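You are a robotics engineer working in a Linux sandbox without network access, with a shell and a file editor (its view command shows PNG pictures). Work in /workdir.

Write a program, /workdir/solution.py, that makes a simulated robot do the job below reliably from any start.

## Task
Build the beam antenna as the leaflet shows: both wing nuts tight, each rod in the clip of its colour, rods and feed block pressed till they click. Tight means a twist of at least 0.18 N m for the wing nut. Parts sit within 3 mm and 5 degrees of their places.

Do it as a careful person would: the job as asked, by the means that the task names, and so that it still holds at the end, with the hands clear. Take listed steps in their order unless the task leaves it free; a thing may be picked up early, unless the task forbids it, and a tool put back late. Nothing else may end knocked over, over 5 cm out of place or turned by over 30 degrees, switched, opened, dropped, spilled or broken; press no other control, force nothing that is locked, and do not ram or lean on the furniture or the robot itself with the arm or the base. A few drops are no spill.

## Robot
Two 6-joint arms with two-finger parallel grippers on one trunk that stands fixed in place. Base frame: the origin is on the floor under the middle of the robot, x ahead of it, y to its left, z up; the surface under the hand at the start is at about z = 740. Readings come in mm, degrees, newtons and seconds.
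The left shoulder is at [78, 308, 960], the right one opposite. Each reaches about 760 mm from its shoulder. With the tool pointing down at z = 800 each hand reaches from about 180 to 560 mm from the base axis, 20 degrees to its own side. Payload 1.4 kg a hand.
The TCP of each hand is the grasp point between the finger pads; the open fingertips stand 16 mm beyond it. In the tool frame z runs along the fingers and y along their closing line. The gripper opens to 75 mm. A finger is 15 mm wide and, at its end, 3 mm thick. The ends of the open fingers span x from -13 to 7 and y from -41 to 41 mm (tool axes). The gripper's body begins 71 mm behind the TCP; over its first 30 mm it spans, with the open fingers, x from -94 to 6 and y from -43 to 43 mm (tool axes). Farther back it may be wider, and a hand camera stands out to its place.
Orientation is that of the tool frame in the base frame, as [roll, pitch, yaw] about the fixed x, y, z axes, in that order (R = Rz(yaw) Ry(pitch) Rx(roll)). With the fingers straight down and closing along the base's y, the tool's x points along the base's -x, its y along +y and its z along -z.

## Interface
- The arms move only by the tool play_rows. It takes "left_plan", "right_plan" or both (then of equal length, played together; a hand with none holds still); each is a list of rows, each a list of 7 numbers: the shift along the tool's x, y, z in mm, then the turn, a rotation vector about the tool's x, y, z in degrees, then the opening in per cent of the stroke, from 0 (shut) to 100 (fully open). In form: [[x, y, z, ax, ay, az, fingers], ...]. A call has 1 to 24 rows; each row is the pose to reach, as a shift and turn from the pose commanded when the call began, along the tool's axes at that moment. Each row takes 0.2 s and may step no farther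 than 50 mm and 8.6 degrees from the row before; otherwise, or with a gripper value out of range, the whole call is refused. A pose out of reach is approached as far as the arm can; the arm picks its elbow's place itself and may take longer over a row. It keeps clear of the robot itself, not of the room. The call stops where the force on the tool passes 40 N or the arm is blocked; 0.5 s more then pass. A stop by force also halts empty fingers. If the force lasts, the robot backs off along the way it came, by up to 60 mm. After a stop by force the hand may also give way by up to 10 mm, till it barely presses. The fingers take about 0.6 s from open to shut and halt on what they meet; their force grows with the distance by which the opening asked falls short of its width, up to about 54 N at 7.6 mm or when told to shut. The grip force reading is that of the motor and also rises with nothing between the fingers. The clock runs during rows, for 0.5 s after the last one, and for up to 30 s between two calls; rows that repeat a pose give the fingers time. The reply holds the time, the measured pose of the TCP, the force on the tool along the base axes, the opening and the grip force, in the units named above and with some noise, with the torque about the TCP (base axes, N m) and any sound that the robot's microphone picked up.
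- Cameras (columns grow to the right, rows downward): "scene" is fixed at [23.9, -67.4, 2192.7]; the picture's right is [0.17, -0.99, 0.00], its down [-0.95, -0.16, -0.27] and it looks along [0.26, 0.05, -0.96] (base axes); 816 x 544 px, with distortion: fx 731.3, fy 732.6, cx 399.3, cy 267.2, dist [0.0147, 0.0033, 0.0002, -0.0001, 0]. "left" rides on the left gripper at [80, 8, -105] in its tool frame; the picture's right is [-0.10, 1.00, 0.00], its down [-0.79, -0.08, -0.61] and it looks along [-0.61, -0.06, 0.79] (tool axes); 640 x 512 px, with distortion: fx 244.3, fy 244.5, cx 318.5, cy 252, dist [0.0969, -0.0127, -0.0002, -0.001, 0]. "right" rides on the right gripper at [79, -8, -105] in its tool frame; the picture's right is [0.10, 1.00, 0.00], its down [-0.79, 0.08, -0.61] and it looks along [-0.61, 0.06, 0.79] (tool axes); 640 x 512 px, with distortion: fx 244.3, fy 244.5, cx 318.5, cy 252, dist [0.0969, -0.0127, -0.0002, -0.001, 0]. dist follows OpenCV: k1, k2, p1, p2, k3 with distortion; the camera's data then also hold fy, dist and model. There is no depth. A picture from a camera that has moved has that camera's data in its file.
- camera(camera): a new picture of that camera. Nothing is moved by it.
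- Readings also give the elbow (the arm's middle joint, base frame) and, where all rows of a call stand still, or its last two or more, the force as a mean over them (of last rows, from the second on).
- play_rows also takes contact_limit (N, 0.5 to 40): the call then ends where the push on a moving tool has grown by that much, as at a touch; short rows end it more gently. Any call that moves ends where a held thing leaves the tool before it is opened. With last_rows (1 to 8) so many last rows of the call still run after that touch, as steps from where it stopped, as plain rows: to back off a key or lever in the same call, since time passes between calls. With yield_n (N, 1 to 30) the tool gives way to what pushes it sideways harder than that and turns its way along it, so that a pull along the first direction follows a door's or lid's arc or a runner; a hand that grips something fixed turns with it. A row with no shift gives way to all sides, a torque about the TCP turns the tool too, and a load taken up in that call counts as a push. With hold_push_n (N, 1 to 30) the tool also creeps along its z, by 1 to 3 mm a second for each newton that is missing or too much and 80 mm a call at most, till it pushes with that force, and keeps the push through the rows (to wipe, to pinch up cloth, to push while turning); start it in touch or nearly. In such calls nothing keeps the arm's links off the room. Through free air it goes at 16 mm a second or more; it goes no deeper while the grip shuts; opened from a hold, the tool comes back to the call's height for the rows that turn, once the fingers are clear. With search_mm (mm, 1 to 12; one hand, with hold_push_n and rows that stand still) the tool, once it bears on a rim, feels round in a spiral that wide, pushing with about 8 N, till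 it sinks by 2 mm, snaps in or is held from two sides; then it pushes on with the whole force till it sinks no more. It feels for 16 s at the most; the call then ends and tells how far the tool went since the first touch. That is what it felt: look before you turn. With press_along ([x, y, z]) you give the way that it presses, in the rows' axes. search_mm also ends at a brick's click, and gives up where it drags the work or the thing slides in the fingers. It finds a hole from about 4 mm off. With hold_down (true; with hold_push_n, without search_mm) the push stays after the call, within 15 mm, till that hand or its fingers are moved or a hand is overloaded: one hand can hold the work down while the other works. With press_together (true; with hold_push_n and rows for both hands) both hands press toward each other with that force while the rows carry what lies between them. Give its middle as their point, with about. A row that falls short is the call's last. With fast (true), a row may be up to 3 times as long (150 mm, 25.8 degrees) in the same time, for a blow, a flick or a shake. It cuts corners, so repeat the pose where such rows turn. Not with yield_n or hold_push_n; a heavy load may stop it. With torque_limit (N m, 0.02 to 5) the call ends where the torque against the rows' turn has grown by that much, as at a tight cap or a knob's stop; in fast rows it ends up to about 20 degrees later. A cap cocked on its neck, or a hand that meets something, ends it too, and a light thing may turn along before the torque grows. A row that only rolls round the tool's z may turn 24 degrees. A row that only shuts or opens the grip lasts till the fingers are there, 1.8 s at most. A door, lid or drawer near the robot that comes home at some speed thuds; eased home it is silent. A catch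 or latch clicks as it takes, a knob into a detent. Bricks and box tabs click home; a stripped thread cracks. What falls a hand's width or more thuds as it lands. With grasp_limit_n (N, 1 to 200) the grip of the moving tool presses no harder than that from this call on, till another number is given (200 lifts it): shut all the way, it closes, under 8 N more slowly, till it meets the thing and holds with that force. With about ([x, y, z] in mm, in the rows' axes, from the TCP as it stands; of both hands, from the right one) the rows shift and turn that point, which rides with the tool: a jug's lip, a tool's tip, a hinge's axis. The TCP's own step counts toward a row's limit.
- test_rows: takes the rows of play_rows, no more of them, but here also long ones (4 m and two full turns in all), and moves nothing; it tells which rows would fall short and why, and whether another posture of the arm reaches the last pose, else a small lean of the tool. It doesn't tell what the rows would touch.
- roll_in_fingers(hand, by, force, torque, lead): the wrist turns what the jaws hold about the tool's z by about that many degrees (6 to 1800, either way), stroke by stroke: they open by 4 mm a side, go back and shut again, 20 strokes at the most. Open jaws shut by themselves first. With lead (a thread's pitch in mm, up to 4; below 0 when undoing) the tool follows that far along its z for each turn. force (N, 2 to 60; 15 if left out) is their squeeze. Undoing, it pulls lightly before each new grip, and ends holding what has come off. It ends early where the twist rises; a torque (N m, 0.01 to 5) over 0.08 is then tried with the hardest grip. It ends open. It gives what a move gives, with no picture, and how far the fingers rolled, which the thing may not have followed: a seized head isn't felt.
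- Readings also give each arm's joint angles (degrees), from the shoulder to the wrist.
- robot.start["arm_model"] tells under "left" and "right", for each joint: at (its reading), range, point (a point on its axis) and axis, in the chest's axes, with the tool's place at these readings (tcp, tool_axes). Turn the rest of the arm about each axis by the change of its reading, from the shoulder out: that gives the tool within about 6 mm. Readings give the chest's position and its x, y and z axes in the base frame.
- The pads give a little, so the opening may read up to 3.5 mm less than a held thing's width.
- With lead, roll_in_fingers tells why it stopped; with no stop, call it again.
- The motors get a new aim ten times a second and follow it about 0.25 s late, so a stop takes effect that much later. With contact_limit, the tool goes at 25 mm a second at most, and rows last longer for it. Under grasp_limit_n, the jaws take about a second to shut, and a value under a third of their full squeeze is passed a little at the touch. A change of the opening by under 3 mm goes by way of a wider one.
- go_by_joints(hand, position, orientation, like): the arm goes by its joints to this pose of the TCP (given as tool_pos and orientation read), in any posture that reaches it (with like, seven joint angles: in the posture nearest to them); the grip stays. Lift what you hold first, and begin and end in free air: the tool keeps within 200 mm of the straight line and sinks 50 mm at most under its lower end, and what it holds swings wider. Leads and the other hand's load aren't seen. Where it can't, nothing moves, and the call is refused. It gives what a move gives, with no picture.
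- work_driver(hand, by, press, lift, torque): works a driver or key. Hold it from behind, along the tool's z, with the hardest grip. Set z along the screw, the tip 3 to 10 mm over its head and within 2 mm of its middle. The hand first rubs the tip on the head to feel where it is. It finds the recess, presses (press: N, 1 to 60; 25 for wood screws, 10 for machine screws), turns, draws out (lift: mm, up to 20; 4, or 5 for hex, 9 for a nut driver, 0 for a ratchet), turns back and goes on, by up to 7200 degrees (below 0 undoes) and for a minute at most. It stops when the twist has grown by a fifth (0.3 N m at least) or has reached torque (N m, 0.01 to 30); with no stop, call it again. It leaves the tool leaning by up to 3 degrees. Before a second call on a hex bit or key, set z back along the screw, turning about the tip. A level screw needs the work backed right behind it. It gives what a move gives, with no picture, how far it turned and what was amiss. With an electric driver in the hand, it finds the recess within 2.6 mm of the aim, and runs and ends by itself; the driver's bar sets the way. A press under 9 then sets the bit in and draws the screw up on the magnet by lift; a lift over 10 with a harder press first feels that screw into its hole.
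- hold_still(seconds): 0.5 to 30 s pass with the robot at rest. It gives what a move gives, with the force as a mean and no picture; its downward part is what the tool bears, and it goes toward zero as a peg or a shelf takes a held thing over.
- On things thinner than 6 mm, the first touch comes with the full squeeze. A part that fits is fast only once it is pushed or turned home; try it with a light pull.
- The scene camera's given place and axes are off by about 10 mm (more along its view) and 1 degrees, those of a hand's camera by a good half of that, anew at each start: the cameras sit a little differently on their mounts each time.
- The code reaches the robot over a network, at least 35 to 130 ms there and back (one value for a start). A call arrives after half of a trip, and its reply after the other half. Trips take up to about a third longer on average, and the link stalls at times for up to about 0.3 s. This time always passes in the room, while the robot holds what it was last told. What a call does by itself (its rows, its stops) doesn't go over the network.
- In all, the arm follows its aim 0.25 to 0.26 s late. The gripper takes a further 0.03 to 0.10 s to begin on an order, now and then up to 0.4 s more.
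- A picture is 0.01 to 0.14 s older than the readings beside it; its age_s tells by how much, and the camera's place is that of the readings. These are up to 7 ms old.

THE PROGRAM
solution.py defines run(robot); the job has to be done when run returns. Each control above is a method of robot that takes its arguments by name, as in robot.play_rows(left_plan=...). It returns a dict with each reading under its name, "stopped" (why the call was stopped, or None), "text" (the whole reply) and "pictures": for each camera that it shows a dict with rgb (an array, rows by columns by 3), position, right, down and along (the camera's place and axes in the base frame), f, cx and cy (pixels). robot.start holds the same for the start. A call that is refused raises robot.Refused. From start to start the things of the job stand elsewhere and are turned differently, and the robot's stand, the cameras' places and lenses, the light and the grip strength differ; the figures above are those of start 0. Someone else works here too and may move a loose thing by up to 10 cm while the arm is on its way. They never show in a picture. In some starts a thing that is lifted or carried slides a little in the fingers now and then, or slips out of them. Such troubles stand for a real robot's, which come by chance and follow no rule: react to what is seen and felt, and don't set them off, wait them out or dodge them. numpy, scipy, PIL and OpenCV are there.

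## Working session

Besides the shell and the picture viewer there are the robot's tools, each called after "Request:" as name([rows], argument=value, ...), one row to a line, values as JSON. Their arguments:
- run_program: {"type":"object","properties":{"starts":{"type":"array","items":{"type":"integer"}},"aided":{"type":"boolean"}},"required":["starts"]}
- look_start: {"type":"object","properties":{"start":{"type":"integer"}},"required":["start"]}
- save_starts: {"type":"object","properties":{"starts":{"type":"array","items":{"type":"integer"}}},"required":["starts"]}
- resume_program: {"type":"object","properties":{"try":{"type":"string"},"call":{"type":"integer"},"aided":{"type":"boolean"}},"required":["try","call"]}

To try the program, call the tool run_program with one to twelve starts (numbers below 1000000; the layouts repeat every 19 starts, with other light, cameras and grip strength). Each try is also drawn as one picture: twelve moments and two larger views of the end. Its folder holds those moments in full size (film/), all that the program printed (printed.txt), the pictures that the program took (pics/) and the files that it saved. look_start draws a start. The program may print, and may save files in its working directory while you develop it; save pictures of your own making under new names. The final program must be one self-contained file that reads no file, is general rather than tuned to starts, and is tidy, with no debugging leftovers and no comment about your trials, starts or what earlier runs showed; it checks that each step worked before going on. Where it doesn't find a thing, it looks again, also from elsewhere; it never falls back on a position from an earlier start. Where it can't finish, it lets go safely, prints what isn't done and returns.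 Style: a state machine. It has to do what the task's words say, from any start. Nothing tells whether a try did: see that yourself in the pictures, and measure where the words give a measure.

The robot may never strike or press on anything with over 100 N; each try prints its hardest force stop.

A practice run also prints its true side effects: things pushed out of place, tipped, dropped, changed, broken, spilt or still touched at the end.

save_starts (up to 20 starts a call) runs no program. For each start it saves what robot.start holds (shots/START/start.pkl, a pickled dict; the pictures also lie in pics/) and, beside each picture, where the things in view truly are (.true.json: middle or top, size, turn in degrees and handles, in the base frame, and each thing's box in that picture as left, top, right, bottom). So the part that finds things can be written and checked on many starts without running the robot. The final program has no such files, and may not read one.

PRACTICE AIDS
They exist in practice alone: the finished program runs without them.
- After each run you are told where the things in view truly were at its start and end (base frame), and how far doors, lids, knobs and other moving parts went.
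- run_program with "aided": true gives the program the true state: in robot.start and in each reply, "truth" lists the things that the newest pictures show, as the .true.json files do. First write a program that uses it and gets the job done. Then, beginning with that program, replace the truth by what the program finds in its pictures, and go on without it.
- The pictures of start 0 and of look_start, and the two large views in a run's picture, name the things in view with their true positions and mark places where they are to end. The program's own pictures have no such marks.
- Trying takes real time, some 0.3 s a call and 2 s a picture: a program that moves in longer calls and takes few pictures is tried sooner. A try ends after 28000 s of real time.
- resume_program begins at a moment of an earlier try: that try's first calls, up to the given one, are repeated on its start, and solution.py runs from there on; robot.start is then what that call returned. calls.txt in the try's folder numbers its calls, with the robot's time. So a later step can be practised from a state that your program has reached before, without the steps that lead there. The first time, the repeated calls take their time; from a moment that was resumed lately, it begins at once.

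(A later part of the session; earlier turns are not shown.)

```bash
cd /workdir; cat src/d_things.py src/f_board.py
```

```text
# ---------------------------------------------------------------------------- the kit and the hand

TABLE, MAT, BOOM_TOP, CLIP_TOP, STUD_TOP = 740.0, 752.0, 785.7, 794.0, 797.2
MAT_LOW, MAT_HIGH = np.array([-195.0, -430.0]), np.array([145.0, 430.0])
STUDS = (218.0, 160.0)
CLIPS = {"black": 116, "white": 64, "brown": 22, "red": -22, "orange": -68, "yellow": -116, "green": -166, "blue": -218}
LENGTHS = {"black": 176, "white": 164, "brown": 154, "red": 150, "orange": 146, "yellow": 142, "green": 138,
           "blue": 134}
HOLDERS = list(itertools.product((-130, -60, 10, 80), (-338, 338)))
STROKE = 75.0


def board_shape():
    """The work board with its cradle, holders, rails and pegs."""
    shape = Shape(2.5)
    for side in (-1, 1):
        for y in (189, 0, -191):
            shape.box((side * 16.3 - 5.4, y - 9, MAT), (side * 16.3 + 5.4, y + 9, 777.5), 0.8)
        shape.box((-14.6, side * 240.45 - 3.05, MAT), (14.6, side * 240.45 + 3.05, 777.1), 0.8)
    for place in HOLDERS:
        shape.socket(place, (11.15, 12.1), (6.8, 7.8), MAT, 763.5)
    shape.socket((-143, -140), (11.2, 9.2), (6.8, 4.7), MAT, 763.6)
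    for y in (158, 122):
        shape.box((-165, y - 5, MAT), (-121, y + 5, 765.3), 0.8)
    for y in (35, -40):
        shape.cylinder((-143, y, MAT), (-143, y, 759.8), 2.2, (False, True))
    shape.spacing = 8
    shape.box([*MAT_LOW, TABLE], [*MAT_HIGH, MAT], foot=False)
    return shape.done()


def boom_shape():
    shape = Shape(2.5)
    shape.box((-9.6, -234.3, 765.7), (9.6, 234.3, BOOM_TOP))
    for y in CLIPS.values():
        shape.socket((0, y), (10.15, 9.2), (7.05, 6.0), BOOM_TOP, 794.3)
        shape.box((-10.15, y - 9.2, 771.8), (10.15, y + 9.2, BOOM_TOP), edges=False)
        for side in (-1, 1):
            shape.edge((side * 10.15, y - 9.2, 771.8), (side * 10.15, y + 9.2, 771.8), side * X, -Z)
            for end in (-1, 1):
                corner = np.array([side * 10.15, y + end * 9.2, 0])
                shape.edge(corner + 771.8 * Z, corner + BOOM_TOP * Z, side * X, end * Y)
    for y in STUDS:
        shape.cylinder((0, y, BOOM_TOP), (0, y, STUD_TOP), 2.6, (False, True))
    return shape.done()


def rod_shape(colour):
    """A rod along y, on its plug."""
    shape = Shape(1.5)
    shape.box((-10, -14, 8), (10, 14, 23.8), 1.2)
    shape.box((-5.9, -6.9, 0), (5.9, 6.9, 8.5))
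    if colour == "white":
        shape.socket((0, 0), (6.9, 8.95), (5.2, 7.2), 23.8, 31.8)
    shape.spacing = 3
    for side in (-1, 1):
        shape.cylinder((0, side * 14, 15.8), (0, side * LENGTHS[colour] / 2, 15.8), 3, (False, True))
    return shape.done()


def feed_shape():
    shape = Shape(1.5)
    shape.box((-10, -15, 7), (10, 15, 23), 1.5)
    shape.box((-4, -6, 0), (4, 6, 7.5))
    shape.cylinder((0, 0, 23), (0, 0, 30.6), 3.2, (False, True))
    return shape.done()


def nut_shape():
    """A wing nut with its wings along x."""
    shape = Shape(1.0)
    shape.cylinder((0, 0, 0), (0, 0, 9.1), 6)
    shape.circle(9.1 * Z, Z, 3, hole=True)
    shape.circle(0 * Z, -Z, 3, hole=True)
    wing = [(5, 1.45), (9.6, 4.05), (15.9, 11.3), (15.6, 19.1), (10.8, 19.7), (5, 9.05)]
    for side in (-1, 1):
        shape.plate([(side * x, z) for x, z in wing], 1.3, range(5))
    return shape.done()


def bracket_shape():
    """The mast bracket with its holes along x."""
    shape = Shape(2.0)
    shape.box((-42, -17.9, 0), (42, 17.9, 4.2))
    for x in (-29, 29):
        shape.circle(np.array([x, 0, 4.2]), Z, 3.7, hole=True)
        shape.circle(np.array([x, 0, 0]), -Z, 3.7, hole=True)
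    shape.box((-7.3, -17, 2.5), (7.3, 17, 12), 1.5, foot=False)
    shape.spacing = 4
    for x in (-4.9, -3.3, -0.8, 0.8, 3.3, 4.9):
        shape.edge((x, -15, 12.3), (x, 15, 12.3), Z, Z)
    return shape.done()


# Cross-sections of a finger: z, front and back x, and inner and outer y from its pad.
FINGER = [(16, 5.7, -3.8, 0, 2.75), (8, 6.2, -11.2, 0, 4.15), (-2, 6, -20.7, 0.3, 5.6), (-20, 7.3, -34.7, 1.1, 9.8),
          (-38, 6.5, -44, 2.4, 18.7), (-55, 6.5, -75, 3, 24.5), (-71, 6, -94, 3, 24.5)]


def finger_rings(opening, side):
    return [np.array([(x, side * (opening / 2 + y), z)
                      for x, y in ((front, outer), (front, inner), (back, inner), (back, inner + 2))])
            for z, front, back, inner, outer in FINGER]


@functools.lru_cache(maxsize=64)
def hand_shape(opening):
    """The fingers and the gripper's body, in the tool frame."""
    shape = Shape(1.5)
    for side in (-1, 1):
        rings = finger_rings(opening, side)
        shape.edge(rings[0][0], rings[0][1], X, Z, count=2)
        shape.edge(rings[0][1], rings[0][2], -side * Y, Z)
        for k, (a, b) in enumerate(zip(rings, rings[1:])):
            if k < 4:
                shape.edge(a[0], b[0], X, unit(side * Y + 0.5 * Z - 0.3 * X))
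                shape.edge(a[1], b[1], X, -side * Y)
                shape.edge(a[2], b[2], -X, -side * Y)
            shape.solid(np.vstack([a, b]))
    shape.box((-94, -50, -105), (8, 50, -54), edges=False)
    shape.box((-80, -38, -170), (-5, 38, -100), edges=False)
    return shape.done()


@functools.lru_cache(maxsize=64)
def hand_balls(opening):
    """Balls (x, y, z, radius) that cover the hand, with more to spare the farther they are from the fingertips."""
    balls, table = [], np.array(FINGER, float)[::-1]
    for z in (14.7, 12, 9, 5.5, 1.5, -3, -8.5, -15, -23, -32, -42, -53, -65):
        front, back, inner, outer = (np.interp(z, table[:, 0], column) for column in table[:, 1:].T)
        for share in np.linspace(0, 1, int((front - back) / (3 + 0.11 * (16 - z))) + 1):
            half = np.interp(share, (0, 1), ((outer - inner) / 2, 1.2))
            x = np.interp(share, (0, 1), (front - (outer - inner) / 2, back + 1.2))
            balls += [(x, side * (opening / 2 + inner + half), z, half + 0.05 * (16 - z)) for side in (-1, 1)]
    balls += [(x, y, -83, 15) for x in (-84, -64, -44, -24, -4) for y in (-33, -16, 0, 16, 33)]
    balls += [(0, y, -62, 11) for y in (-36, -18, 0, 18, 36)]
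    balls += [(85, y, -112, 15) for y in (-8, 8)] + [(x, 0, -115, 11) for x in (5, 20, 35, 50, 65)]
    balls += [(-44, 0, z, radius) for z, radius in ((-115, 38), (-150, 42), (-190, 48), (-230, 48))]
    return np.array(balls)


BOARD, BOOM = board_shape(), boom_shape()
FIXTURE = joined([(BOARD, np.eye(4)), (BOOM, np.eye(4))])
SHAPES = {**{colour: rod_shape(colour) for colour in CLIPS}, "feed": feed_shape(), "nut": nut_shape(),
          "bracket": bracket_shape()}


# ---------------------------------------------------------------------------- finding the board


def hide_hand(view, tool, opening, margin):
    """Marks the pixels that the camera's own hand covers."""
    mask = np.zeros(view.blind.shape, np.uint8)
    for corners in hand_shape(round(opening)).corners:
        outline = cv2.convexHull(view.pixels(carry(tool, corners)).astype(np.int32))
        cv2.fillConvexPoly(mask, outline, 1)
    view.blind = cv2.dilate(mask, np.ones((2 * margin + 1,) * 2, np.uint8)) > 0


class MatPixels:
    """A picture's pixels that show the pale blue mat, and those of the table round it."""

    def __init__(self, view, middle):
        tones = cv2.GaussianBlur(view.rgb, (0, 0), 1.5).astype(np.float32) + 4
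        red, green, blue = np.log(tones).transpose(2, 0, 1)
        colours = np.dstack([blue - red, 2 * green - red - blue, tones.mean(2)])
        grid = np.stack(np.meshgrid(np.arange(-200, 200, 8.0), np.arange(-500, 500, 8.0), [MAT]), -1).reshape(-1, 3)
        pixels = view.pixels(grid + middle)
        seen = view.sample(colours, np.vstack([pixels[view.shows(pixels)], view.lens[:2, 2]]))
        seen = seen[seen[:, 2] >= 0.55 * np.percentile(seen[:, 2], 80)]
        usual = np.median(seen[seen[:, 0] >= np.percentile(seen[:, 0], 65, method="lower")], axis=0)
        off = colours - usual
        clear = (colours[..., 2] > 0.4 * usual[2]) & ~view.blind
        mat = clear & (off[..., 0] > -0.08) & (off[..., 0] < 0.15) & (abs(off[..., 1]) < 0.1)
        mat = cv2.morphologyEx(mat.astype(np.uint8), cv2.MORPH_OPEN, np.ones((5, 5), np.uint8))
        table = (clear & (off[..., 0] < -0.3)).astype(np.uint8)
        near = np.ones((31, 31), np.uint8)
        groups = [mat, mat & cv2.dilate(table, near), table & cv2.dilate(mat, near)]
        groups = [np.argwhere(group)[:, ::-1] for group in groups]
        groups = [group[np.linspace(0, len(group) - 1, min(len(group), 400)).astype(int)] for group in groups]
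        self.inside = np.repeat([1, 1, -1], [len(group) for group in groups])
        self.rays = view.rays(np.vstack(groups)) @ view.pose[:3, :3] if len(self.inside) else np.zeros((0, 3))

    def misfit(self, cameras, tolerance):
        """For rows of camera poses on the bench: how many pixels would fall on the wrong side of the mat's edge."""
        rays = self.rays @ cameras[:, :3, :3].transpose(0, 2, 1)
        eye = cameras[:, None, :3, 3]
        spots = eye[..., :2] + rays[..., :2] * (MAT - eye[..., 2:]) / np.minimum(rays[..., 2:], -1e-3)
        wrong = np.maximum(np.maximum(MAT_LOW - spots, spots - MAT_HIGH).max(2) * self.inside, 0)
        return (wrong / (wrong + tolerance)).sum(1)


def find_stand(views):
    """Roughly the robot's base frame on the bench, from pictures whose poses are in the base frame."""
    pixels = [MatPixels(view, np.array([480, 0, 0])) for view in views]
    best = np.array([500.0, 0, 0])
    for steps, counts in (((40, 40, 1), (5, 10, 0)), ((12, 12, 3), (3, 3, 3))):
        trials = best + np.array(list(itertools.product(*(range(-n, n + 1) for n in counts)))) * steps
        stands = np.array([turn(-yaw * Z) @ shift(-x, -y, 0) for x, y, yaw in trials])
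        cost = sum(p.misfit(stands @ view.pose, 40) for p, view in zip(pixels, views)) + trials[:, 2] ** 2
        best = trials[cost.argmin()]
    return stands[cost.argmin()]


def find_board(view, doubt):
    """Locates a camera whose pose is only roughly known: first by the mat, then by the fixture's edges."""
    pixels, given, random = MatPixels(view, np.zeros(3)), view.pose, np.random.default_rng(0)
    mean, scatter = np.zeros(6), doubt
    for tolerance in np.geomspace(40, 4, 12):
        steps = random.multivariate_normal(mean, scatter, 200)
        cameras = np.tile(given, (len(steps), 1, 1))
        cameras[:, :3, :3] = Rotation.from_rotvec(steps[:, 3:], degrees=True).as_matrix() @ given[:3, :3]
        cameras[:, :3, 3] += steps[:, :3]
        cost = pixels.misfit(cameras, tolerance) + (steps @ np.linalg.inv(doubt) * steps).sum(1)
        best = steps[cost.argsort()[:25]]
        mean, scatter = best.mean(0), 0.3 * scatter + np.cov(best.T)
    view.pose = nudge(given, mean)
    starts = np.vstack([np.zeros(6), random.multivariate_normal(np.zeros(6), scatter + doubt / 100, 4)])
    eye = view.pose[:3, 3]
    results = [fit(FIXTURE, nudge(shift(eye), start) @ shift(-eye), [view], doubt, (12, 8, 5, 3, 2), (), np.eye(4),
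                   600, eye) for start in starts]
    board = max(results, key=lambda result: result[1])[0]
    view.pose = given
    return inverse(board) @ nudge(given, mean)


# ---------------------------------------------------------------------------- the bench


def shape_of(name):
    return SHAPES[name.split()[0]]


def part_balls(name, pose):
    cloud = shape_of(name).cloud
    cloud = cloud[np.unique(np.floor(cloud / 4).astype(int), axis=0, return_index=True)[1]]
    return np.c_[carry(pose, cloud), np.full(len(cloud), 1.0)]


def ground(points, margin=2):
    """The height of the mat or the table under these points."""
    inside = ((points[..., :2] > MAT_LOW - margin) & (points[..., :2] < MAT_HIGH + margin)).all(-1)
    return np.where(inside, MAT, TABLE)


def headroom(points):
    """How far these points are from the ground, and from the zones behind and beside the board that are kept free."""
    x, y, z = points[..., 0], abs(points[..., 1]), points[..., 2]
    behind = np.maximum.reduce([0.58 * (z - TABLE) - 0.81 * (x - 178), y - 250, z - 1010])
    beside = np.maximum.reduce([495 - y, 0.7 * (z - 822 - (y - 495)), z - 875])
    return np.minimum.reduce([z - ground(points), behind, beside])


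class Obstacles:
    """Surface points that the hand and its load must keep clear of."""

    FAR = 16.0

    def __init__(self, clouds):
        points = np.vstack(clouds)
        self.tree, self.top = cKDTree(points, balanced_tree=False), points[:, 2].max()

    def clearance(self, poses, balls, floor=True):
        """For rows of poses: the least gap that these balls leave, up to FAR."""
        poses = np.reshape(poses, (-1, 4, 4))
        points = balls[:, :3] @ poses[:, :3, :3].transpose(0, 2, 1) + poses[:, None, :3, 3]
        radius = np.broadcast_to(balls[:, 3], points.shape[:2])
        gaps = np.minimum(headroom(points) - radius if floor else np.full(radius.shape, self.FAR), self.FAR)
        for low, high in ((-9, 6), (6, 15), (15, 50)):
            near = (radius > low) & (radius <= high) & (points[..., 2] - radius < self.top + self.FAR)
            distance = self.tree.query(points[near], eps=0.05, distance_upper_bound=high + self.FAR)[0]
            gaps[near] = np.minimum(gaps[near], distance - radius[near])
        return gaps.min(1)


class Bench:
    """What is known of the bench: where the boom lies, what is on it, and where the loose parts are."""

    BOOM_DOUBT = np.diag([0.6, 1.5, 0.1, 0.02, 0.2, 0.1]) ** 2

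    def __init__(self):
        self.boom, self.assembly = np.eye(4), BOOM
        self.mounted, self.loose = {}, {}

    def mount(self, name, seat):
        """Notes a part as sitting on the boom, at a pose in the boom's frame; None takes it off."""
        self.loose.pop(name, None)
        self.mounted = {key: pose for key, pose in {**self.mounted, name: seat}.items() if pose is not None}
        self.assembly = joined([(BOOM, np.eye(4)), *((shape_of(key), pose) for key, pose in self.mounted.items())])

    def parts(self, without=None):
        return [(shape_of(name), pose) for name, pose in self.loose.items() if name != without]

    def things(self, without=None):
        return [(BOARD, np.eye(4)), (self.assembly, self.boom), *self.parts(without)]

    def obstacles(self, without=None, more=()):
        return Obstacles([carry(pose, shape.cloud) for shape, pose in [*self.things(without), *more]])

    def locate(self, view, doubt, reaches, others, start=None):
        """Finds a picture's camera by the board and the boom, which may have slid in its cradle.

        Gives the camera's pose, the share of edges found, the information on the camera, and the boom's pose.
        """
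        eye = view.pose[:3, 3]
        moved = np.eye(4) if start is None else view.pose @ inverse(start)
        lever = lever_matrix(eye - BOOM.middle)
        play = lever @ self.BOOM_DOUBT @ lever.T
        covariance = np.block([[doubt, doubt], [doubt, doubt + play]])
        rest = shift(carry(self.boom, BOOM.middle) * [1, 1, 0]) @ turn(heading(self.boom[:3, 0]) * Z)
        (board, boom), found, information = fit_together(
            [BOARD, self.assembly], [moved, moved @ rest], [np.eye(4), rest], [view], covariance, eye, reaches,
            [*others, *self.parts()], 450)
        on_boom = information[6:, 6:]
        information = information[:6, :6] + np.linalg.solve(np.eye(6) + on_boom @ play, on_boom)
        found = np.concatenate(found)
        return inverse(board) @ view.pose, found.sum() / (len(found) + 10), information, inverse(board) @ boom
```

```bash
cd /workdir; cat src/f_parts.py; cat src/c_views.py
```

```text
# ---------------------------------------------------------------------------- finding the parts

AREA = np.array([[-235.0, -490], [225, 490]])


def kind_of(name):
    return "rod" if name in CLIPS else name.split()[0]


def leaning(down):
    """The pose in which this direction of a part points down."""
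    down = unit(np.array(down, float))
    return inverse(frame(Y if abs(down[0]) > 0.9 else X, -down))


RESTS = {"rod": [leaning(down) for down in (-Z, X, Z)],
         "feed": [leaning(down) for down in (-Z, X, Y, (0.55, 0, 0.83))],
         "nut": [leaning(down) for down in (-Z, Y, (0, 0.92, 0.39), (0.77, 0, -0.64), Z)],
         "bracket": [leaning(down) for down in (-Z, Y, (0.22, 0, 0.97))]}
HUB = np.array(list(itertools.product((-8, 8), (-12, -9, 9, 12), (11, 16, 21))), float)
HUES = {"brown": 196, "red": 220, "orange": 173, "yellow": 142, "green": 78, "blue": -11, "feed": 281}
RARITY = {"rod": (0, 0.01, 0.03), "feed": (0, 0.02, 0.05), "nut": (0, 0.02, 0.08), "bracket": (0, 0.1, 0.05)}
CORES = {"rod": 15.8 * Z, "feed": 15 * Z, "nut": 8 * Z, "bracket": 4 * Z}


@dataclasses.dataclass
class Sighting:
    """A part that was recognised, how well it matched, and by how much it beat other ways of lying."""
    name: str
    pose: np.ndarray
    score: float
    margin: float = 0.0

    @property
    def sure(self):
        return self.score > 0.58 and self.margin > 0.08


def mark_odd(view, bench):
    """Notes how unlike the bare mat or table each pixel is, from 1 to 255, or 0 where that cannot be told."""
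    red, green, blue = np.log(cv2.GaussianBlur(view.rgb.astype(np.float32), (0, 0), 1) + 10).transpose(2, 0, 1)
    light, hue = (red + green + blue) / 3, np.dstack([blue - red, 2 * green - red - blue])
    high, wide = light.shape
    grid = np.stack(np.meshgrid(np.arange(0, wide, 8) + 3.5, np.arange(0, high, 8) + 3.5), -1)
    spots = [cv2.resize(view.on_level(grid, z).reshape(*grid.shape[:2], 3).astype(np.float32), (wide, high))[..., :2]
             for z in (MAT, TABLE)]
    top, foot = (np.maximum(MAT_LOW - spot, spot - MAT_HIGH).max(2) for spot in spots)
    view.blind = view.blind | view.covered([(bench.assembly, bench.boom)], 2)
    free = ~(view.blind | view.covered([(BOARD, np.eye(4))], 2) | (grown(top < 0, 2) & grown(top > 0, 2)))
    free &= ((top < 0) | ~grown(foot < 0, 2)) & (spots[1][..., 0] > AREA[0, 0])
    slope = cv2.erode(cv2.dilate(np.hypot(*np.gradient(light)), np.ones((5, 5))), np.ones((7, 7)))
    view.odd, view.white = np.zeros(light.shape, np.uint8), None
    for zone, sample, tolerance in ((top < 0, top < -3, (0.1, 0.1, 0.05)), (top > 0, (top > 3) & (foot < 35), (0.25, 0.2, 0.1))):
        lights, hues = light[sample & free][::5], hue[sample & free][::5]
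        if len(lights) < 60:
            continue
        usual = np.linalg.norm(hues - np.median(hues, axis=0), axis=1)
        usual = usual <= max(3 * tolerance[0], np.median(usual))
        if view.white is not None:
            usual &= hues[:, 0] < max(view.white[1] - 0.28, np.median(hues[usual, 0]))
            tolerance = np.multiply(tolerance, np.clip((view.white[1] - np.median(hues[:, 0])) / 0.75, 0.5, 1))
        rows = np.c_[lights, hues][usual][np.argsort(lights[usual])]
        curve = np.array([np.median(group, axis=0) for group in np.array_split(rows, 8)])
        view.white = curve[5] if view.white is None else view.white
        off = sum(((hue[..., k] - np.interp(light, curve[:, 0], curve[:, k + 1])) / tolerance[k]) ** 2 for k in (0, 1))
        plain = (zone & free & (off < 0.5)).astype(np.float32)
        level = (cv2.blur(plain * light, (41, 41)) + 0.01 * curve[4, 0]) / (cv2.blur(plain, (41, 41)) + 0.01)
        off += np.maximum((light - level) / 0.22, (level - light) / 0.7) ** 2 + (slope / tolerance[2]) ** 2
        off = off ** 2
        view.odd[zone & free] = (1 + 254 * off / (1 + off))[zone & free]


def filled(views, points):
    """How surely these points lie in something, by all pictures that show them, and the weight of those pictures."""
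    total, weights = np.zeros(points.shape[:-1], np.float32), np.zeros(points.shape[:-1], np.float32)
    for view in views:
        u, v = np.moveaxis(np.rint(view.pixels(points)).astype(int), -1, 0)
        high, wide = view.odd.shape
        odd = view.odd[v.clip(0, high - 1), u.clip(0, wide - 1)] * ((u >= 0) & (u < wide) & (v >= 0) & (v < high))
        weight = (odd > 0) * (250 ** 2 / ((points - view.pose[:3, 3]) ** 2).sum(-1)) ** 2
        total, weights = total + weight * np.log(0.15 + odd / 300), weights + weight
    return (np.exp((total - 0.06) / (weights + 0.06)) - 0.15) / 0.85, weights


def likely_spots(views, area):
    """Where small things stand out from the ground, the clearest first."""
    grid = np.stack(np.meshgrid(*(np.arange(low, high, 3.0) for low, high in area.T), [0], indexing="ij"), -1)[:, :, 0]
    grid[..., 2] = ground(grid)
    inside = np.mean([filled(views, grid + height * Z)[0] for height in (4, 10, 16)], axis=0).astype(np.float32)
    core, body, around = (cv2.GaussianBlur(inside, (0, 0), width) for width in (1.2, 3.5, 13))
    score = (core + body) / 2
    peaks = (score == cv2.dilate(score, np.ones((9, 9), np.uint8))) & (core > 0.3) & (score > 1.1 * around + 0.1)
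    peaks &= (headroom(grid + 12 * Z) > -12) & (abs(grid[..., :2]) > (14, 245)).any(-1)
    return grid[peaks][np.argsort((1.5 * around - score)[peaks])]


def model(kind):
    return SHAPES["blue" if kind == "rod" else kind]


def laid(kind, pose):
    """This pose raised or lowered till the part touches the ground."""
    points = carry(pose, model(kind).cloud)
    return shift(0, 0, (ground(points, -3) - points[:, 2]).max()) @ pose


@functools.lru_cache(maxsize=None)
def templates(kind):
    """For each way that a part may lie: its poses, and for each pose points inside it and a halo round it."""
    shape, core = model(kind), CORES[kind]
    inside = np.vstack([corners.mean(0) + 0.85 * (shape.cloud[shape.within(k)] - corners.mean(0))
                        for k, corners in enumerate(shape.corners)])
    cell = 3 if kind == "nut" else 7
    inside = thinned(inside - core + cell / 2, cell) + core - cell / 2
    if kind == "rod":
        inside = np.vstack([inside[abs(inside[:, 1]) < 14], core + np.outer(np.r_[-65:-17:3, 20:66:3], Y)])
    ring = 6.5 * np.array([[np.cos(t), np.sin(t), 0] for t in np.arange(8) * np.pi / 4])
    groups = []
    for rest in RESTS[kind]:
        leans = {"rod": [a * cross(rest[:3, 1], Z) for a in (-19, -10, 10, 19)],
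                 "bracket": [22 * X, -22 * X, 14 * Y, -14 * Y]}.get(kind)
        for choices in filter(None, ([0 * X], leans)):
            group = []
            for lean in choices:
                lying = turn(lean) @ rest @ shift(-core)
                halo = (carry(lying, thinned(shape.cloud, 4))[:, None] + ring).reshape(-1, 3)
                halo = halo[cKDTree(carry(lying, shape.cloud)[:, :2]).query(halo[:, :2])[0] > 4.2]
                halo = halo[np.linspace(0, len(halo) - 1, len(inside)).astype(int)]
                points = np.vstack([carry(lying, inside), halo, carry(lying, shape.hull)]).astype(np.float32)
                turns = [turn(yaw * Z) for yaw in range(0, 360, 5 if kind == "rod" else 10)]
                group += [(T @ lying, carry(T, points).astype(np.float32)) for T in turns]
            groups.append([choices is not leans, *(np.array(column) for column in zip(*group))])
    return len(inside), groups


def guesses(views, spot, kinds, count):
    """For each kind of part and way of lying, so many poses near this spot that best fit what stands out."""
    reach = 95 if "rod" in kinds else 70
    ticks = [np.arange(-reach, reach + 1, 2.5)] * 2 + [np.arange(0, 66, 2.5)]
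    corner = np.array([spot[0] - reach, spot[1] - reach, TABLE])
    space = filled(views, np.stack(np.meshgrid(*ticks, indexing="ij"), -1) + [spot[0], spot[1], TABLE])[0]
    strides = np.array(space.strides) // space.itemsize
    for kind in kinds:
        half, groups = templates(kind)
        sides = range(-10, 11, 2) if kind == "bracket" else range(-4, 5)
        steps = np.array(list(itertools.product(sides, sides, [0])))
        for flat, poses, points in groups:
            hull = points[:, 2 * half:] + spot * [1, 1, 0]
            middle = np.c_[np.tile(spot[:2], (len(poses), 1)), (ground(hull, -3) - hull[..., 2]).max(1)]
            cells = np.rint((points[:, :2 * half] + middle[:, None] - corner) / 2.5).astype(np.int32) @ strides
            weights = np.repeat([1, -1], half).astype(np.float32) / half
            scores = np.array([space.take(cells + step @ strides, mode="clip") @ weights for step in steps])
            scores -= (0.004 if kind == "bracket" else 0.015) * np.linalg.norm(steps, axis=1)[:, None]
            for _ in range(count * (2 if kind == "feed" else 1)):
                step, k = np.unravel_index(scores.argmax(), scores.shape)
                if scores.max() > 0.25 / count:
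                    yield kind, flat, laid(kind, shift(middle[k] + 2.5 * steps[step]) @ poses[k])
                alike = np.einsum("nij,ij->nj", poses[:, :3, :3], poses[k, :3, :3])
                alike = (abs(alike[:, :2]) > 0.95).all(1) & (alike[:, 2] > 0.95)
                scores[np.ix_(np.linalg.norm(steps - steps[step], axis=1) < (4 if kind == "rod" else 99), alike)] = 0


def other_ways(kind, pose):
    """The poses in which a part would look much the same as in this one."""
    core, length = carry(pose, CORES[kind]), Y if kind in ("rod", "feed") else X
    for rest, half in itertools.product(RESTS[kind], (0, 180)):
        yaw = heading(pose[:3, :3] @ length) - heading(rest[:3, :3] @ length) + half
        if half == 0 or abs(rest[2, 2]) < 0.99:
            yield kind, True, laid(kind, shift(core) @ turn(yaw * Z) @ rest @ shift(-CORES[kind]))


def best_views(views, spot, most=4):
    probes = spot + np.array(list(itertools.product((-18, -6, 6, 18), (-18, -6, 6, 18), [12])))
    weights = np.array([filled([view], probes)[1].mean() for view in views])
    return [views[k] for k in np.argsort(-weights)[:most] if weights[k] > 0.08 * weights.max()]


def colour_at(views, points):
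    """The lightness and the hue that these points show, against those of a grey as light as the mat."""
    rows = [np.zeros((0, 4))]
    for view in views:
        pixels = view.pixels(points)
        if view.white is not None and (seen := view.shows(pixels)).any():
            red, green, blue = np.log(view.sample(view.tones, pixels[seen]).reshape(-1, 3) + 10).T
            tint = np.c_[(red + green + blue) / 3, blue - red, 2 * green - red - blue] - view.white
            rows.append(np.c_[tint, np.maximum(red, blue)])
    rows = np.vstack(rows)
    if not len(rows):
        return np.zeros(3)
    unbleached = rows[rows[:, 3] <= max(np.log(245), np.percentile(rows[:, 3], 25))]
    return np.median(unbleached[:, :3], axis=0) + [0, 0.15, 0.04]


def colour_misfit(colour, name):
    """How badly a colour suits a part; up to 1 is usual."""
    light, strength = colour[0], norm(colour[1:])
    if name in HUES:
        return abs(wrap(heading(colour[1:]) - HUES[name])) / 11 + max(0, 0.42 - strength) / 0.08
    return strength / 0.22 + {"black": max(0, light + 1), "white": max(0, -0.8 - light)}.get(name, 0) / 0.15


def ends_swapped(views, pose):
    """Whether the white rod's purple socket shows where this pose has its plug, or white where it has the socket."""
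    rim = np.array([(x, y, 0) for x in (-6, 6) for y in range(-6, 7, 3)], float)
    wrong = []
    for view, (points, purple) in itertools.product(views, ((rim + 31.8 * Z, True), (rim * [0.8, 0.8, 1], False))):
        points = points[~SHAPES["white"].hides(carry(inverse(pose), view.pose[:3, 3]), points)]
        if len(points) > 4 and (colour := colour_at([view], carry(pose, points))).any():
            wrong.append((colour[2] < -0.25) != purple)
    return np.mean(wrong) if wrong else 0.5


def recognise(views, spot, names, things, obstacles, thorough=False):
    """Which of these parts lies at a spot, and how. None if nothing fits."""
    def tried(kind, flat, pose):
        doubt = [3, 3, 0.6, 1, 1, 5] if flat else [3, 3, 2, 6, 6, 5]
        pose = fit(model(kind), pose, views, doubt, (10, 3), things, most=110)[0]
        inside = carry(pose, thinned(model(kind).cloud, 5))
        colour = colour_at(views, carry(pose, HUB) if kind in ("rod", "feed") else inside)
        misfit, name = min((colour_misfit(colour, name), name) for name in names if kind_of(name) == kind)
        pose, found, _ = fit(shape_of(name), pose, views, [1, 1, 1, 4, 4, 3], (3, 2), things, most=110)
        touch = min(pose[2, 3] - laid(kind, pose)[2, 3], obstacles.tree.query(inside, distance_upper_bound=20)[0].min())
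        empty = 0.55 - filled(views, inside)[0].mean()
        flaws = np.maximum([abs(touch) - 1.5, misfit - 1.3, empty], 0) @ [0.03, 0.15, 0.6]
        flaws += RARITY[kind][np.searchsorted((40, 135), angle(pose[:3, 2], Z))]
        if name == "white":
            flaws += 0.1 * ends_swapped(views, pose)
        return Sighting(name.split()[0], pose, found - flaws)

    colour = colour_at(views, spot + np.array(list(itertools.product((-4, 0, 4), (-4, 0, 4), (10, 16)))))
    kinds = {kind_of(name) for name in names}
    if norm(colour[1:]) > 0.85:
        kinds &= {"rod", "feed"}
    if colour_misfit(colour, "feed") > 3.5:
        kinds -= {"feed"}
    held = [("rod", True, shift(*place, MAT + 3.8)) for place in HOLDERS if norm(spot[:2] - place) < 30]
    starts = [*guesses(views, spot, sorted(kinds), 2 if thorough else 1), *(held if "rod" in kinds else ())]
    results = sorted((tried(*start) for start in starts), key=lambda r: -r.score)
    if not results or results[0].score < 0.25:
        return None
    random, best = np.random.default_rng(0), results[0]
    for _ in range(3 if thorough else 1):
        close = sorted((r for r in results if r.score > best.score - 0.08), key=lambda r: r.score)
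        for kind, result in {kind_of(r.name): r for r in close}.items():
            results += [tried(*start) for start in other_ways(kind, result.pose)]
        for step in random.standard_normal((10 * thorough, 6)) * [6, 6, 0, 10, 10, 4]:
            near = sorted(results, key=lambda r: -r.score)[random.choice([0, 0, 0, 1, 2]) % len(results)]
            kind, core = kind_of(near.name), shift(CORES[kind_of(near.name)])
            results.append(tried(kind, False, laid(kind, nudge(near.pose @ core, step) @ inverse(core))))
        best = max(results, key=lambda r: r.score)
    best.margin = best.score - max([0.3] + [r.score for r in results if kind_of(r.name) != kind_of(best.name)
                                           or angle(r.pose[:3, 2], best.pose[:3, 2]) > 35])
    return best


def find_parts(views, names, bench, area=AREA):
    """Looks for these parts in the pictures.

    Gives the best sighting of each that was seen, and the spots where something else or nothing certain lies.
    """
    things = [item for item in bench.things() if not any(item[1] is bench.loose.get(name) for name in names)]
    obstacles = Obstacles([carry(pose, shape.cloud) for shape, pose in things])
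    for view in views:
        if view.odd is None:
            mark_odd(view, bench)
    holders = [np.array([*place, MAT]) for place in HOLDERS if (area[0] < place).all() and (place < area[1]).all()]
    spots, sightings, doubtful, wanted = list(likely_spots(views, area)), [], [], list(names)
    spots[len(names):len(names)] = holders

    def explained(spot):
        whole = not any(spot is holder for holder in holders)
        return any(np.linalg.norm((carry(pose, shape.cloud if whole else [shape.middle]) - spot)[:, :2], axis=1).min() < 8
                   for shape, pose in things[2:])

    for thorough, queue in ((False, spots), (True, doubtful)):
        for spot in list(queue[:len(wanted) + 4] if thorough else queue[:2 * len(names) + 20]):
            if not wanted or explained(spot):
                continue
            seen = recognise(best_views(views, spot), spot, wanted, things, obstacles, thorough)
            if seen and seen.sure:
                wanted.remove(next(name for name in wanted if name.split()[0] == seen.name))
                things.append((SHAPES[seen.name], seen.pose))
            elif not thorough and (seen or not any(spot is holder for holder in holders)):
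                doubtful.append(spot)
            sightings += [seen] * bool(seen)
    found = {}
    for seen in sorted(sightings, key=lambda r: -r.score - r.sure):
        free = [name for name in names if name.split()[0] == seen.name and name not in found]
        core = carry(seen.pose, CORES[kind_of(seen.name)])
        if free and all(norm(core - carry(r.pose, CORES[kind_of(r.name)])) > 16 for r in found.values()):
            found[free[0]] = seen
    return found, [spot for spot in doubtful if not explained(spot)]
# ---------------------------------------------------------------------------- pictures


def grown(mask, by):
    return cv2.dilate(mask.astype(np.uint8), np.ones((2 * by + 1,) * 2, np.uint8)) > 0


class View:
    """One picture with its lens and the best known pose of its camera."""

    def __init__(self, picture):
        self.rgb = np.ascontiguousarray(picture["rgb"], np.uint8)
        self.lens = np.array([[picture["f"], 0, picture["cx"]],
                              [0, picture.get("fy", picture["f"]), picture["cy"]], [0, 0, 1]])
        self.dist = np.array(picture.get("dist", [0] * 5), float)
        self.pose = frame(picture["right"], picture["along"], picture["position"])
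        self.blind = np.zeros(self.rgb.shape[:2], bool)
        self.tones, self.odd = cv2.GaussianBlur(self.rgb, (0, 0), 0.6), None

    def pixels(self, points):
        local = (points - self.pose[:3, 3]) @ self.pose[:3, :3]
        depth = np.maximum(local[..., 2], 1e-3)
        x, y = local[..., 0] / depth, local[..., 1] / depth
        k1, k2, p1, p2, k3 = self.dist
        r2 = np.minimum(x * x + y * y, 3.0)
        scale = 1 + r2 * (k1 + r2 * (k2 + r2 * k3))
        u = x * scale + p2 * r2 + 2 * x * np.clip(p1 * y + p2 * x, -0.01, 0.01)
        v = y * scale + p1 * r2 + 2 * y * np.clip(p1 * y + p2 * x, -0.01, 0.01)
        return np.clip(np.stack([u, v], -1) * self.lens[[0, 1], [0, 1]] + self.lens[:2, 2], -9000, 9000)

    def rays(self, pixels):
        flat = cv2.undistortPoints(np.array(pixels, float).reshape(-1, 1, 2), self.lens, self.dist)[:, 0]
        return unit(np.c_[flat, np.ones(len(flat))]) @ self.pose[:3, :3].T

    def on_level(self, pixels, z):
        rays = self.rays(pixels)
        return self.pose[:3, 3] + rays * ((z - self.pose[2, 3]) / np.minimum(rays[:, 2:], -1e-3))

    def shows(self, pixels, margin=3):
        high, wide = self.blind.shape
        u, v = np.rint(pixels).astype(int).T
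        inside = (u >= margin) & (u < wide - margin) & (v >= margin) & (v < high - margin)
        return inside & ~self.blind[v.clip(0, high - 1), u.clip(0, wide - 1)]

    def sample(self, image, pixels):
        grid = pixels.astype(np.float32).reshape(len(pixels), -1, 2)
        values = cv2.remap(image, grid, None, cv2.INTER_LINEAR, borderMode=cv2.BORDER_REPLICATE)
        return values.reshape(*pixels.shape[:-1], -1).astype(np.float32)

    def covered(self, things, margin):
        """The pixels that these shapes cover, the mat aside."""
        mask = np.zeros(self.blind.shape, np.uint8)
        for shape, pose in things:
            for corners in shape.corners:
                points = carry(pose, corners)
                if np.ptp(corners, axis=0).prod() < 2e6 and (points[:, 2] < self.pose[2, 3]).any():
                    cv2.fillConvexPoly(mask, cv2.convexHull(np.rint(self.pixels(points)).astype(np.int32)), 1)
        return grown(mask, margin)

    def visible(self, shape, pose, others=(), most=None):
        """The indices of a shape's edge samples that this picture should show."""
        eye = carry(inverse(pose), self.pose[:3, 3])
        local, facing = shape.outline(eye)
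        points = carry(pose, local)
        index = np.flatnonzero(facing & self.shows(self.pixels(points)))
        if most and len(index) > most:
            nearness = np.cumsum(1 / np.linalg.norm(local[index] - eye, axis=1) ** 2)
            index = index[np.unique(np.searchsorted(nearness, np.linspace(0, nearness[-1], most, endpoint=False)))]
        for other, place in ((shape, pose), *others):
            if len(index):
                back = inverse(place)
                index = index[~other.hides(carry(back, self.pose[:3, 3]), carry(back, points[index]))]
        return index

    def edges(self, shape, pose, index, reach):
        """Looks across these edge samples for steps in the picture.

        Gives their points, the pixels that each moves across its edge per mm, and the offsets and
        strengths of the steps nearby.
        """
        points = carry(pose, shape.outline(carry(inverse(pose), self.pose[:3, 3]))[0][index])
        pixel = self.pixels(points)
        slopes = (self.pixels(points[:, None] + 0.1 * np.eye(3)) - pixel[:, None]) / 0.1
        along = unit(np.einsum("nk,nki->ni", shape.along[index] @ pose[:3, :3].T, slopes))
        across = along[:, ::-1] * [1, -1]
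        steps = np.arange(-reach - 1, reach + 1.1, 0.5)
        grid = (pixel[:, None, None] + steps[:, None, None] * across[:, None, None]
                + np.array([-1.0, 0, 1])[:, None] * along[:, None, None])
        profile = self.sample(self.tones, grid).mean(2)
        change = profile[:, 2:] - profile[:, :-2]
        grey = change.mean(2)
        size = np.sqrt(grey ** 2 + 3 * ((change - grey[..., None]) ** 2).sum(2))
        before, middle, after = size[:, :-2], size[:, 1:-1], size[:, 2:]
        peak = (middle >= before) & (middle > after)
        offset = steps[2:-2] + 0.25 * (after - before) / np.maximum(2 * middle - before - after, 1e-6)
        contrast = middle / (profile[:, 2:-2].mean(2) + 30)
        strength = np.where(peak, contrast ** 3 / (contrast ** 3 + 0.055 ** 3), 0)
        best = np.argsort(-strength * np.exp(-0.5 * (steps[2:-2] / reach) ** 2), axis=1)[:, :4]
        pick = lambda a: np.take_along_axis(a, best, 1)
        return points, np.einsum("nki,ni->nk", slopes, across), pick(offset).clip(-99, 99), pick(strength)


def match(offsets, strengths, expected, width):
    """The step that each edge sample most likely belongs to, and how far that can be trusted."""
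    likely = strengths * np.exp(-0.5 * ((offsets - expected[:, None]) / width) ** 2)
    total = likely.sum(1)
    return (likely * offsets).sum(1) / (total + 1e-9), total / (total + 0.25)


def best_start(J, offsets, strengths, mean, covariance):
    """The likely step that brings most edge samples onto steps in the pictures, by a random search."""
    random, root = np.random.default_rng(0), np.linalg.cholesky(covariance)
    tried, slopes = np.zeros((1, len(mean))), (J @ root).astype(np.float32)
    offsets, strengths = (offsets - (J @ mean)[:, None]).astype(np.float32), strengths.astype(np.float32)
    for scatter, count, width in ((1, 300, 1.6), (0.4, 160, 1.2), (0.15, 100, 0.9)):
        tried = tried[np.arange(count) % len(tried)] + scatter * random.standard_normal((count, len(mean)))
        expected = tried.astype(np.float32) @ slopes.T
        score = np.max([strength / (1 + ((offset - expected) / width) ** 4)
                        for offset, strength in zip(offsets.T, strengths.T)], axis=0).mean(1)
        tried = tried[np.argsort(0.002 * (tried ** 2).sum(1) - score)[:8]]
    return mean + root @ tried[0]


def fit_together(shapes, poses, priors, views, covariance, pivot, reaches, others, most):
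    """Moves shapes till their edges lie on those of the pictures.

    The covariance tells how far off the prior poses may be, each by a shift and a turn about the pivot.
    Gives the poses, for each shape how well each edge sample was found, and the information matrix of the match.
    """
    stiffness, count = np.linalg.inv(covariance), len(shapes)
    levers = [shift(carry(inverse(prior), pivot)) for prior in priors]
    for reach in reaches:
        rows = []
        for k, (shape, pose) in enumerate(zip(shapes, poses)):
            rest = [*others, *(item for j, item in enumerate(zip(shapes, poses)) if j != k)]
            for view in views:
                if len(index := view.visible(shape, pose, rest, most)):
                    points, slopes, offsets, strengths = view.edges(shape, pose, index, reach)
                    J = np.zeros((len(index), count, 6))
                    J[:, k] = np.c_[slopes, np.radians(cross(points - (pose @ levers[k])[:3, 3], slopes))]
                    rows.append((J.reshape(len(index), -1), offsets, strengths, np.full(len(index), k)))
        if sum(len(row[0]) for row in rows) < 8:
            return poses, [np.zeros(1)] * count, np.zeros_like(stiffness)
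        J, offsets, strengths, owner = (np.concatenate(column) for column in zip(*rows))
        away = np.concatenate([difference(pose @ lever, prior @ lever)
                               for pose, prior, lever in zip(poses, priors, levers)])
        step, widest = np.zeros(6 * count), reach / 2
        if count == 1 and reach == reaches[0] >= 10:
            step, widest = best_start(J, offsets, strengths, -away, covariance), 1.5
        for width in np.geomspace(widest, max(0.6, 0.4 * widest), 6):
            target, trust = match(offsets, strengths, J @ step, width)
            weight = trust / (1 + width ** 2)
            information = J.T @ (J * weight[:, None])
            step = np.linalg.solve(information + stiffness, J.T @ (weight * target) - stiffness @ away)
        poses = [nudge(pose @ lever, part) @ inverse(lever)
                 for pose, lever, part in zip(poses, levers, step.reshape(-1, 6))]
    found = (strengths * np.exp(-0.5 * ((offsets - (J @ step)[:, None]) / 0.8) ** 2)).max(1)
    return poses, [found[owner == k] for k in range(count)], information


def fit(shape, pose, views, doubt, reaches=(6, 3, 2), others=(), prior=None, most=None, pivot=None):
    """Fits one shape; doubt is a covariance or six standard deviations, about the pivot or the shape's middle.

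    Gives the pose, the share of its edges that were found, and the information matrix.
    """
    prior = pose if prior is None else prior
    pivot = carry(prior, shape.middle) if pivot is None else pivot
    covariance = doubt if np.ndim(doubt) == 2 else np.diag(np.square(doubt))
    poses, found, information = fit_together([shape], [pose], [prior], views, covariance, pivot, reaches, others, most)
    return poses[0], float(found[0].sum() / (len(found[0]) + 10)), information


def lever_matrix(offset):
    """Takes a small shift and turn about one point to the same move about a point at this offset from it."""
    M = np.eye(6)
    M[:3, 3:] = np.radians(cross(np.eye(3), offset)).T
    return M


def spread(*deviations, axes=None):
    """The covariance of a shift and a turn with these standard deviations along and about the axes of a pose."""
    R = np.kron(np.eye(2), np.eye(3) if axes is None else axes[:3, :3])
    return R @ np.diag(np.square(deviations)) @ R.T


def refine(shape, pose, view, doubt, others=(), start=None):
    """Improves a pose by one more picture, whose edges count for less than if their errors were independent.

    Gives the pose, the share of edges found, and the doubt that remains about the shape's middle.
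    """
    lever = lever_matrix(carry(pose, shape.middle) - view.pose[:3, 3])
    doubt = doubt + lever @ view.doubt @ lever.T
    pose, found, information = fit(shape, pose if start is None else start, [view], doubt / 6, (5, 3, 2), others, pose, 260)
    return pose, found, np.linalg.inv(np.linalg.inv(doubt) + information / 6)


def search(shape, pose, view, doubt, others=(), starts=1):
    """The best of some fits that begin at a pose and at random round it, and the share of edges found."""
    steps = np.random.default_rng(0).multivariate_normal(np.zeros(6), doubt, starts) * (np.arange(starts) > 0)[:, None]
    middle = shift(shape.middle)
    return max((fit(shape, nudge(pose @ middle, step) @ inverse(middle), [view], doubt, (12, 6, 3, 2), others, pose, 200)[:2]
                for step in steps), key=lambda result: result[1])
```

```bash
cd /workdir; cat dev/exp.py; sed -n 284,304p src/i_job.py; grep -n "==" runs/024_start0/log.txt | awk '{print $1,$2,$3,$4,$5,$6}' | head -150 | column -c 200
```

```text
"""harness for experiments"""
from load import *
import traceback
class Rec:
    """records the calls"""
    def __init__(s,robot): s.r=robot; s.start=robot.start; s.Refused=robot.Refused; s.n=0; s.f=open('log.txt','w'); s.calls=[]; s.truth=robot.start.get('truth'); s.t=0
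    def __getattr__(s,name):
        def call(**k):
            r=getattr(s.r,name)(**k); s.n+=1; s.t=r.get('t',s.t)
            if r.get('truth'): s.truth=r['truth']
            s.calls.append((name,k,{a:b for a,b in r.items() if a!='pictures'})); return r
        return call
    def log(s,*a): print(f'[{s.n} {s.t}]',*a,file=s.f,flush=True)
    def save(s): pickle.dump(s.calls,open('calls.pkl','wb'))
def down(p,yaw=0,tilt=0,side=0): return shift(p)@turn(yaw*Z)@turn(-tilt*Y)@turn(side*X)@np.diag([-1.,1,-1,1])
def pack(v):
    return dict(png=cv2.imencode('.png',v.rgb)[1],lens=v.lens,dist=v.dist,pose=v.pose,blind=np.packbits(v.blind),**{k:getattr(v,k) for k in('found','tool','surprise','note','doubt') if hasattr(v,k)})
def unpack(d):
    v=View.__new__(View); v.__dict__.update(d); v.rgb=cv2.imdecode(d['png'],1); v.blind=np.unpackbits(d['blind']).reshape(v.rgb.shape[:2])>0; v.tones=cv2.GaussianBlur(v.rgb,(0,0),.6); v.odd=None; return v
def loadviews(run):
    out=[]
    with open(f'/workdir/runs/{run}/views.pkl','rb') as f:
        while True:
            try: out.append(unpack(pickle.load(f)))
            except EOFError: return out
def keep(v,note=None):
    v.note=note
    with open('views.pkl','ab') as f: pickle.dump(pack(v),f)
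    return v
def wrapper(f):
    def run(robot):
        R=Rec(robot)
        try: f(R)
        except Exception: R.log(traceback.format_exc()); print(traceback.format_exc()[-600:])
        R.save(); print('cpu',round(time.process_time()),'t',R.t)
    return run
def checkpoint(R,name,arms,**more):
    rob={h:a.robot for h,a in arms.items()}
    for a in arms.values(): a.robot=None; a.reply={k:v for k,v in a.reply.items() if k!='pictures'}
    pickle.dump((R.n,arms,more),open(f'/workdir/dev/cp_{name}.pkl','wb')); print('checkpoint',name,R.n)
    for h,a in arms.items(): a.robot=rob[h]
def restore(R,name):
    n,arms,more=pickle.load(open(f'/workdir/dev/cp_{name}.pkl','rb')); R.n=n
    for a in arms.values(): a.robot=R
    return arms,more
def things(R):
    """bench poses (upright parts) from the truth"""
    T={}
    for t in R.start['truth']: T.setdefault(t['name'],[]).append(t)
    b=np.array(T['antenna boom'][0]['centre'])*[1,1,0]; out={}
    for k,L in T.items():
        n=k.split()[0] if 'rod' in k else {'mast bracket':'bracket','wing nut':'nut','purple feed block':'feed'}.get(k)
        for i,t in enumerate(L):
            if n: out[n+(str(i) if n=='nut' else '')]=shift(np.array(t['centre'])-b)@turn(t['yaw']*Z)@shift(0,0,-t['size'][2]/2)
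    return out,b
def tell(R,name,b):
    return [((np.array(t['centre'])-b).tolist(),t['yaw'],t['tilt']) for t in R.truth if name in t['name']]
def said(r): return {k:v for k,v in r.items() if not k.startswith(('left_','right_','chest','truth','text','pictures','left joints','right joints'))}
def grasp(c,closing,tilt,depth):
    """tool pose in the part frame"""
    y=np.array(closing,float); T=frame(cross(y,-Z),-Z,c)
    return T@turn(tilt*Y*-1)@shift(0,0,depth-16)
def lifted(a,goal,lift=12,pace=.8,**k):
    q=a.solve(goal)[0]; s=np.linspace(0,1,30)[1:,None]
    a.travel(a.joints+(q-a.joints)*(s*s*(3-2*s))+np.sin(np.pi*s)*[0,-lift,lift/3,0,0,0],pace,**k)
def pick(R,a,shape,P,G,width,others=()):
    lifted(a,P@G@shift(0,0,-45),opening=width+18,rest=2)
    v=keep(a.look(),'pre'); P2,f,_=fit(shape,P,[v],[4,4,.5,1,1,5],(10,6,3,2)); R.log('seen',round(f,2),difference(P2,P)); P=P2
    a.slide(P@G,.35); off=a.settle(P@G,1.,3,height=1.2); R.log('at',off)
    a.grip(0,4); R.log('grip',a.opening,a.reply[a.side+'_finger_force'],a.force)
    H=inverse(a.pose)@P; H=shift(0,-carry(H,G[:3,3]+G[:3,2]*16)[1],0)@H
    a.slide(shift(0,0,45)@a.pose,.4,rest=2)
    return inhand(R,a,shape,H)[0]
def inhand(R,a,shape,H,note='held',scene=FIXTURE):
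    v=a.look(scene,held=(shape,H)); blind=v.blind; hide_hand(v,v.tool,a.opening,1)
    pose=v.pose; v.pose=a.calibration.mount
    H2,f,I=fit(shape,H,[v],[2,.5,1.5,1,4,1.5],(6,4,2,2)); v.pose=pose; R.log('in hand',round(f,2),difference(H2@shift(shape.middle),H@shift(shape.middle)),'fixture',round(v.found,2),v.surprise)
    keep(v,(note,H2)); return H2,v
def boomfit(R,v,B,others,shape=BOOM):
    B2,f,I=fit(shape,B,[v],[1,1.5,.3,.1,.3,.2],(4,2,2),others,pivot=v.tool[:3,3]); R.log('boom',round(f,2),carry(B2,v.tool[:3,3])-v.tool[:3,3]); return B2
            return self.lose(todo[0], ends[0][:3, 3])
        return self.give_up(f"the {todo[0]} lies where no hand can get at it")

    def endangered(self, name, first):
        """Whether a part is hard to get at, or will be once another one is on the boom."""
        bench, grasps, pose = self.bench, self.grasps[kind_of(name)], self.bench.loose[name]
        if bench.mounted and norm((pose - bench.boom @ seats(first)[0])[:2, 3]) > 280:
            return False
        later = bench.obstacles(name, upcoming(bench, [first]))
        cost = np.inf if covered(name, pose, later) else grasps.gripping(pose, later).min()
        return cost > 2 or cost > 0.8 and cost > grasps.gripping(pose, bench.obstacles(name)).min() + 0.8

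    def take_on(self, route):
        self.route, self.name, self.plan = route, route.name, route.pick(self.shunned[route.name])
        note("plan", self.name, self.plan.cost, self.plan.arm and self.plan.arm.side, self.plan.width, self.plan.opening, route.early, self.plan.arm and tilts(self.bench.loose[self.name] @ self.plan.before))
        return self.plan.cost < np.inf

    def pick(self):
        arm, plan, name, bench = self.plan.arm, self.plan, self.name, self.bench
        if not self.again(("pick", name), 20):
            return self.give_up(f"the {name} could not be brought to its place")bash: column: command not found
```

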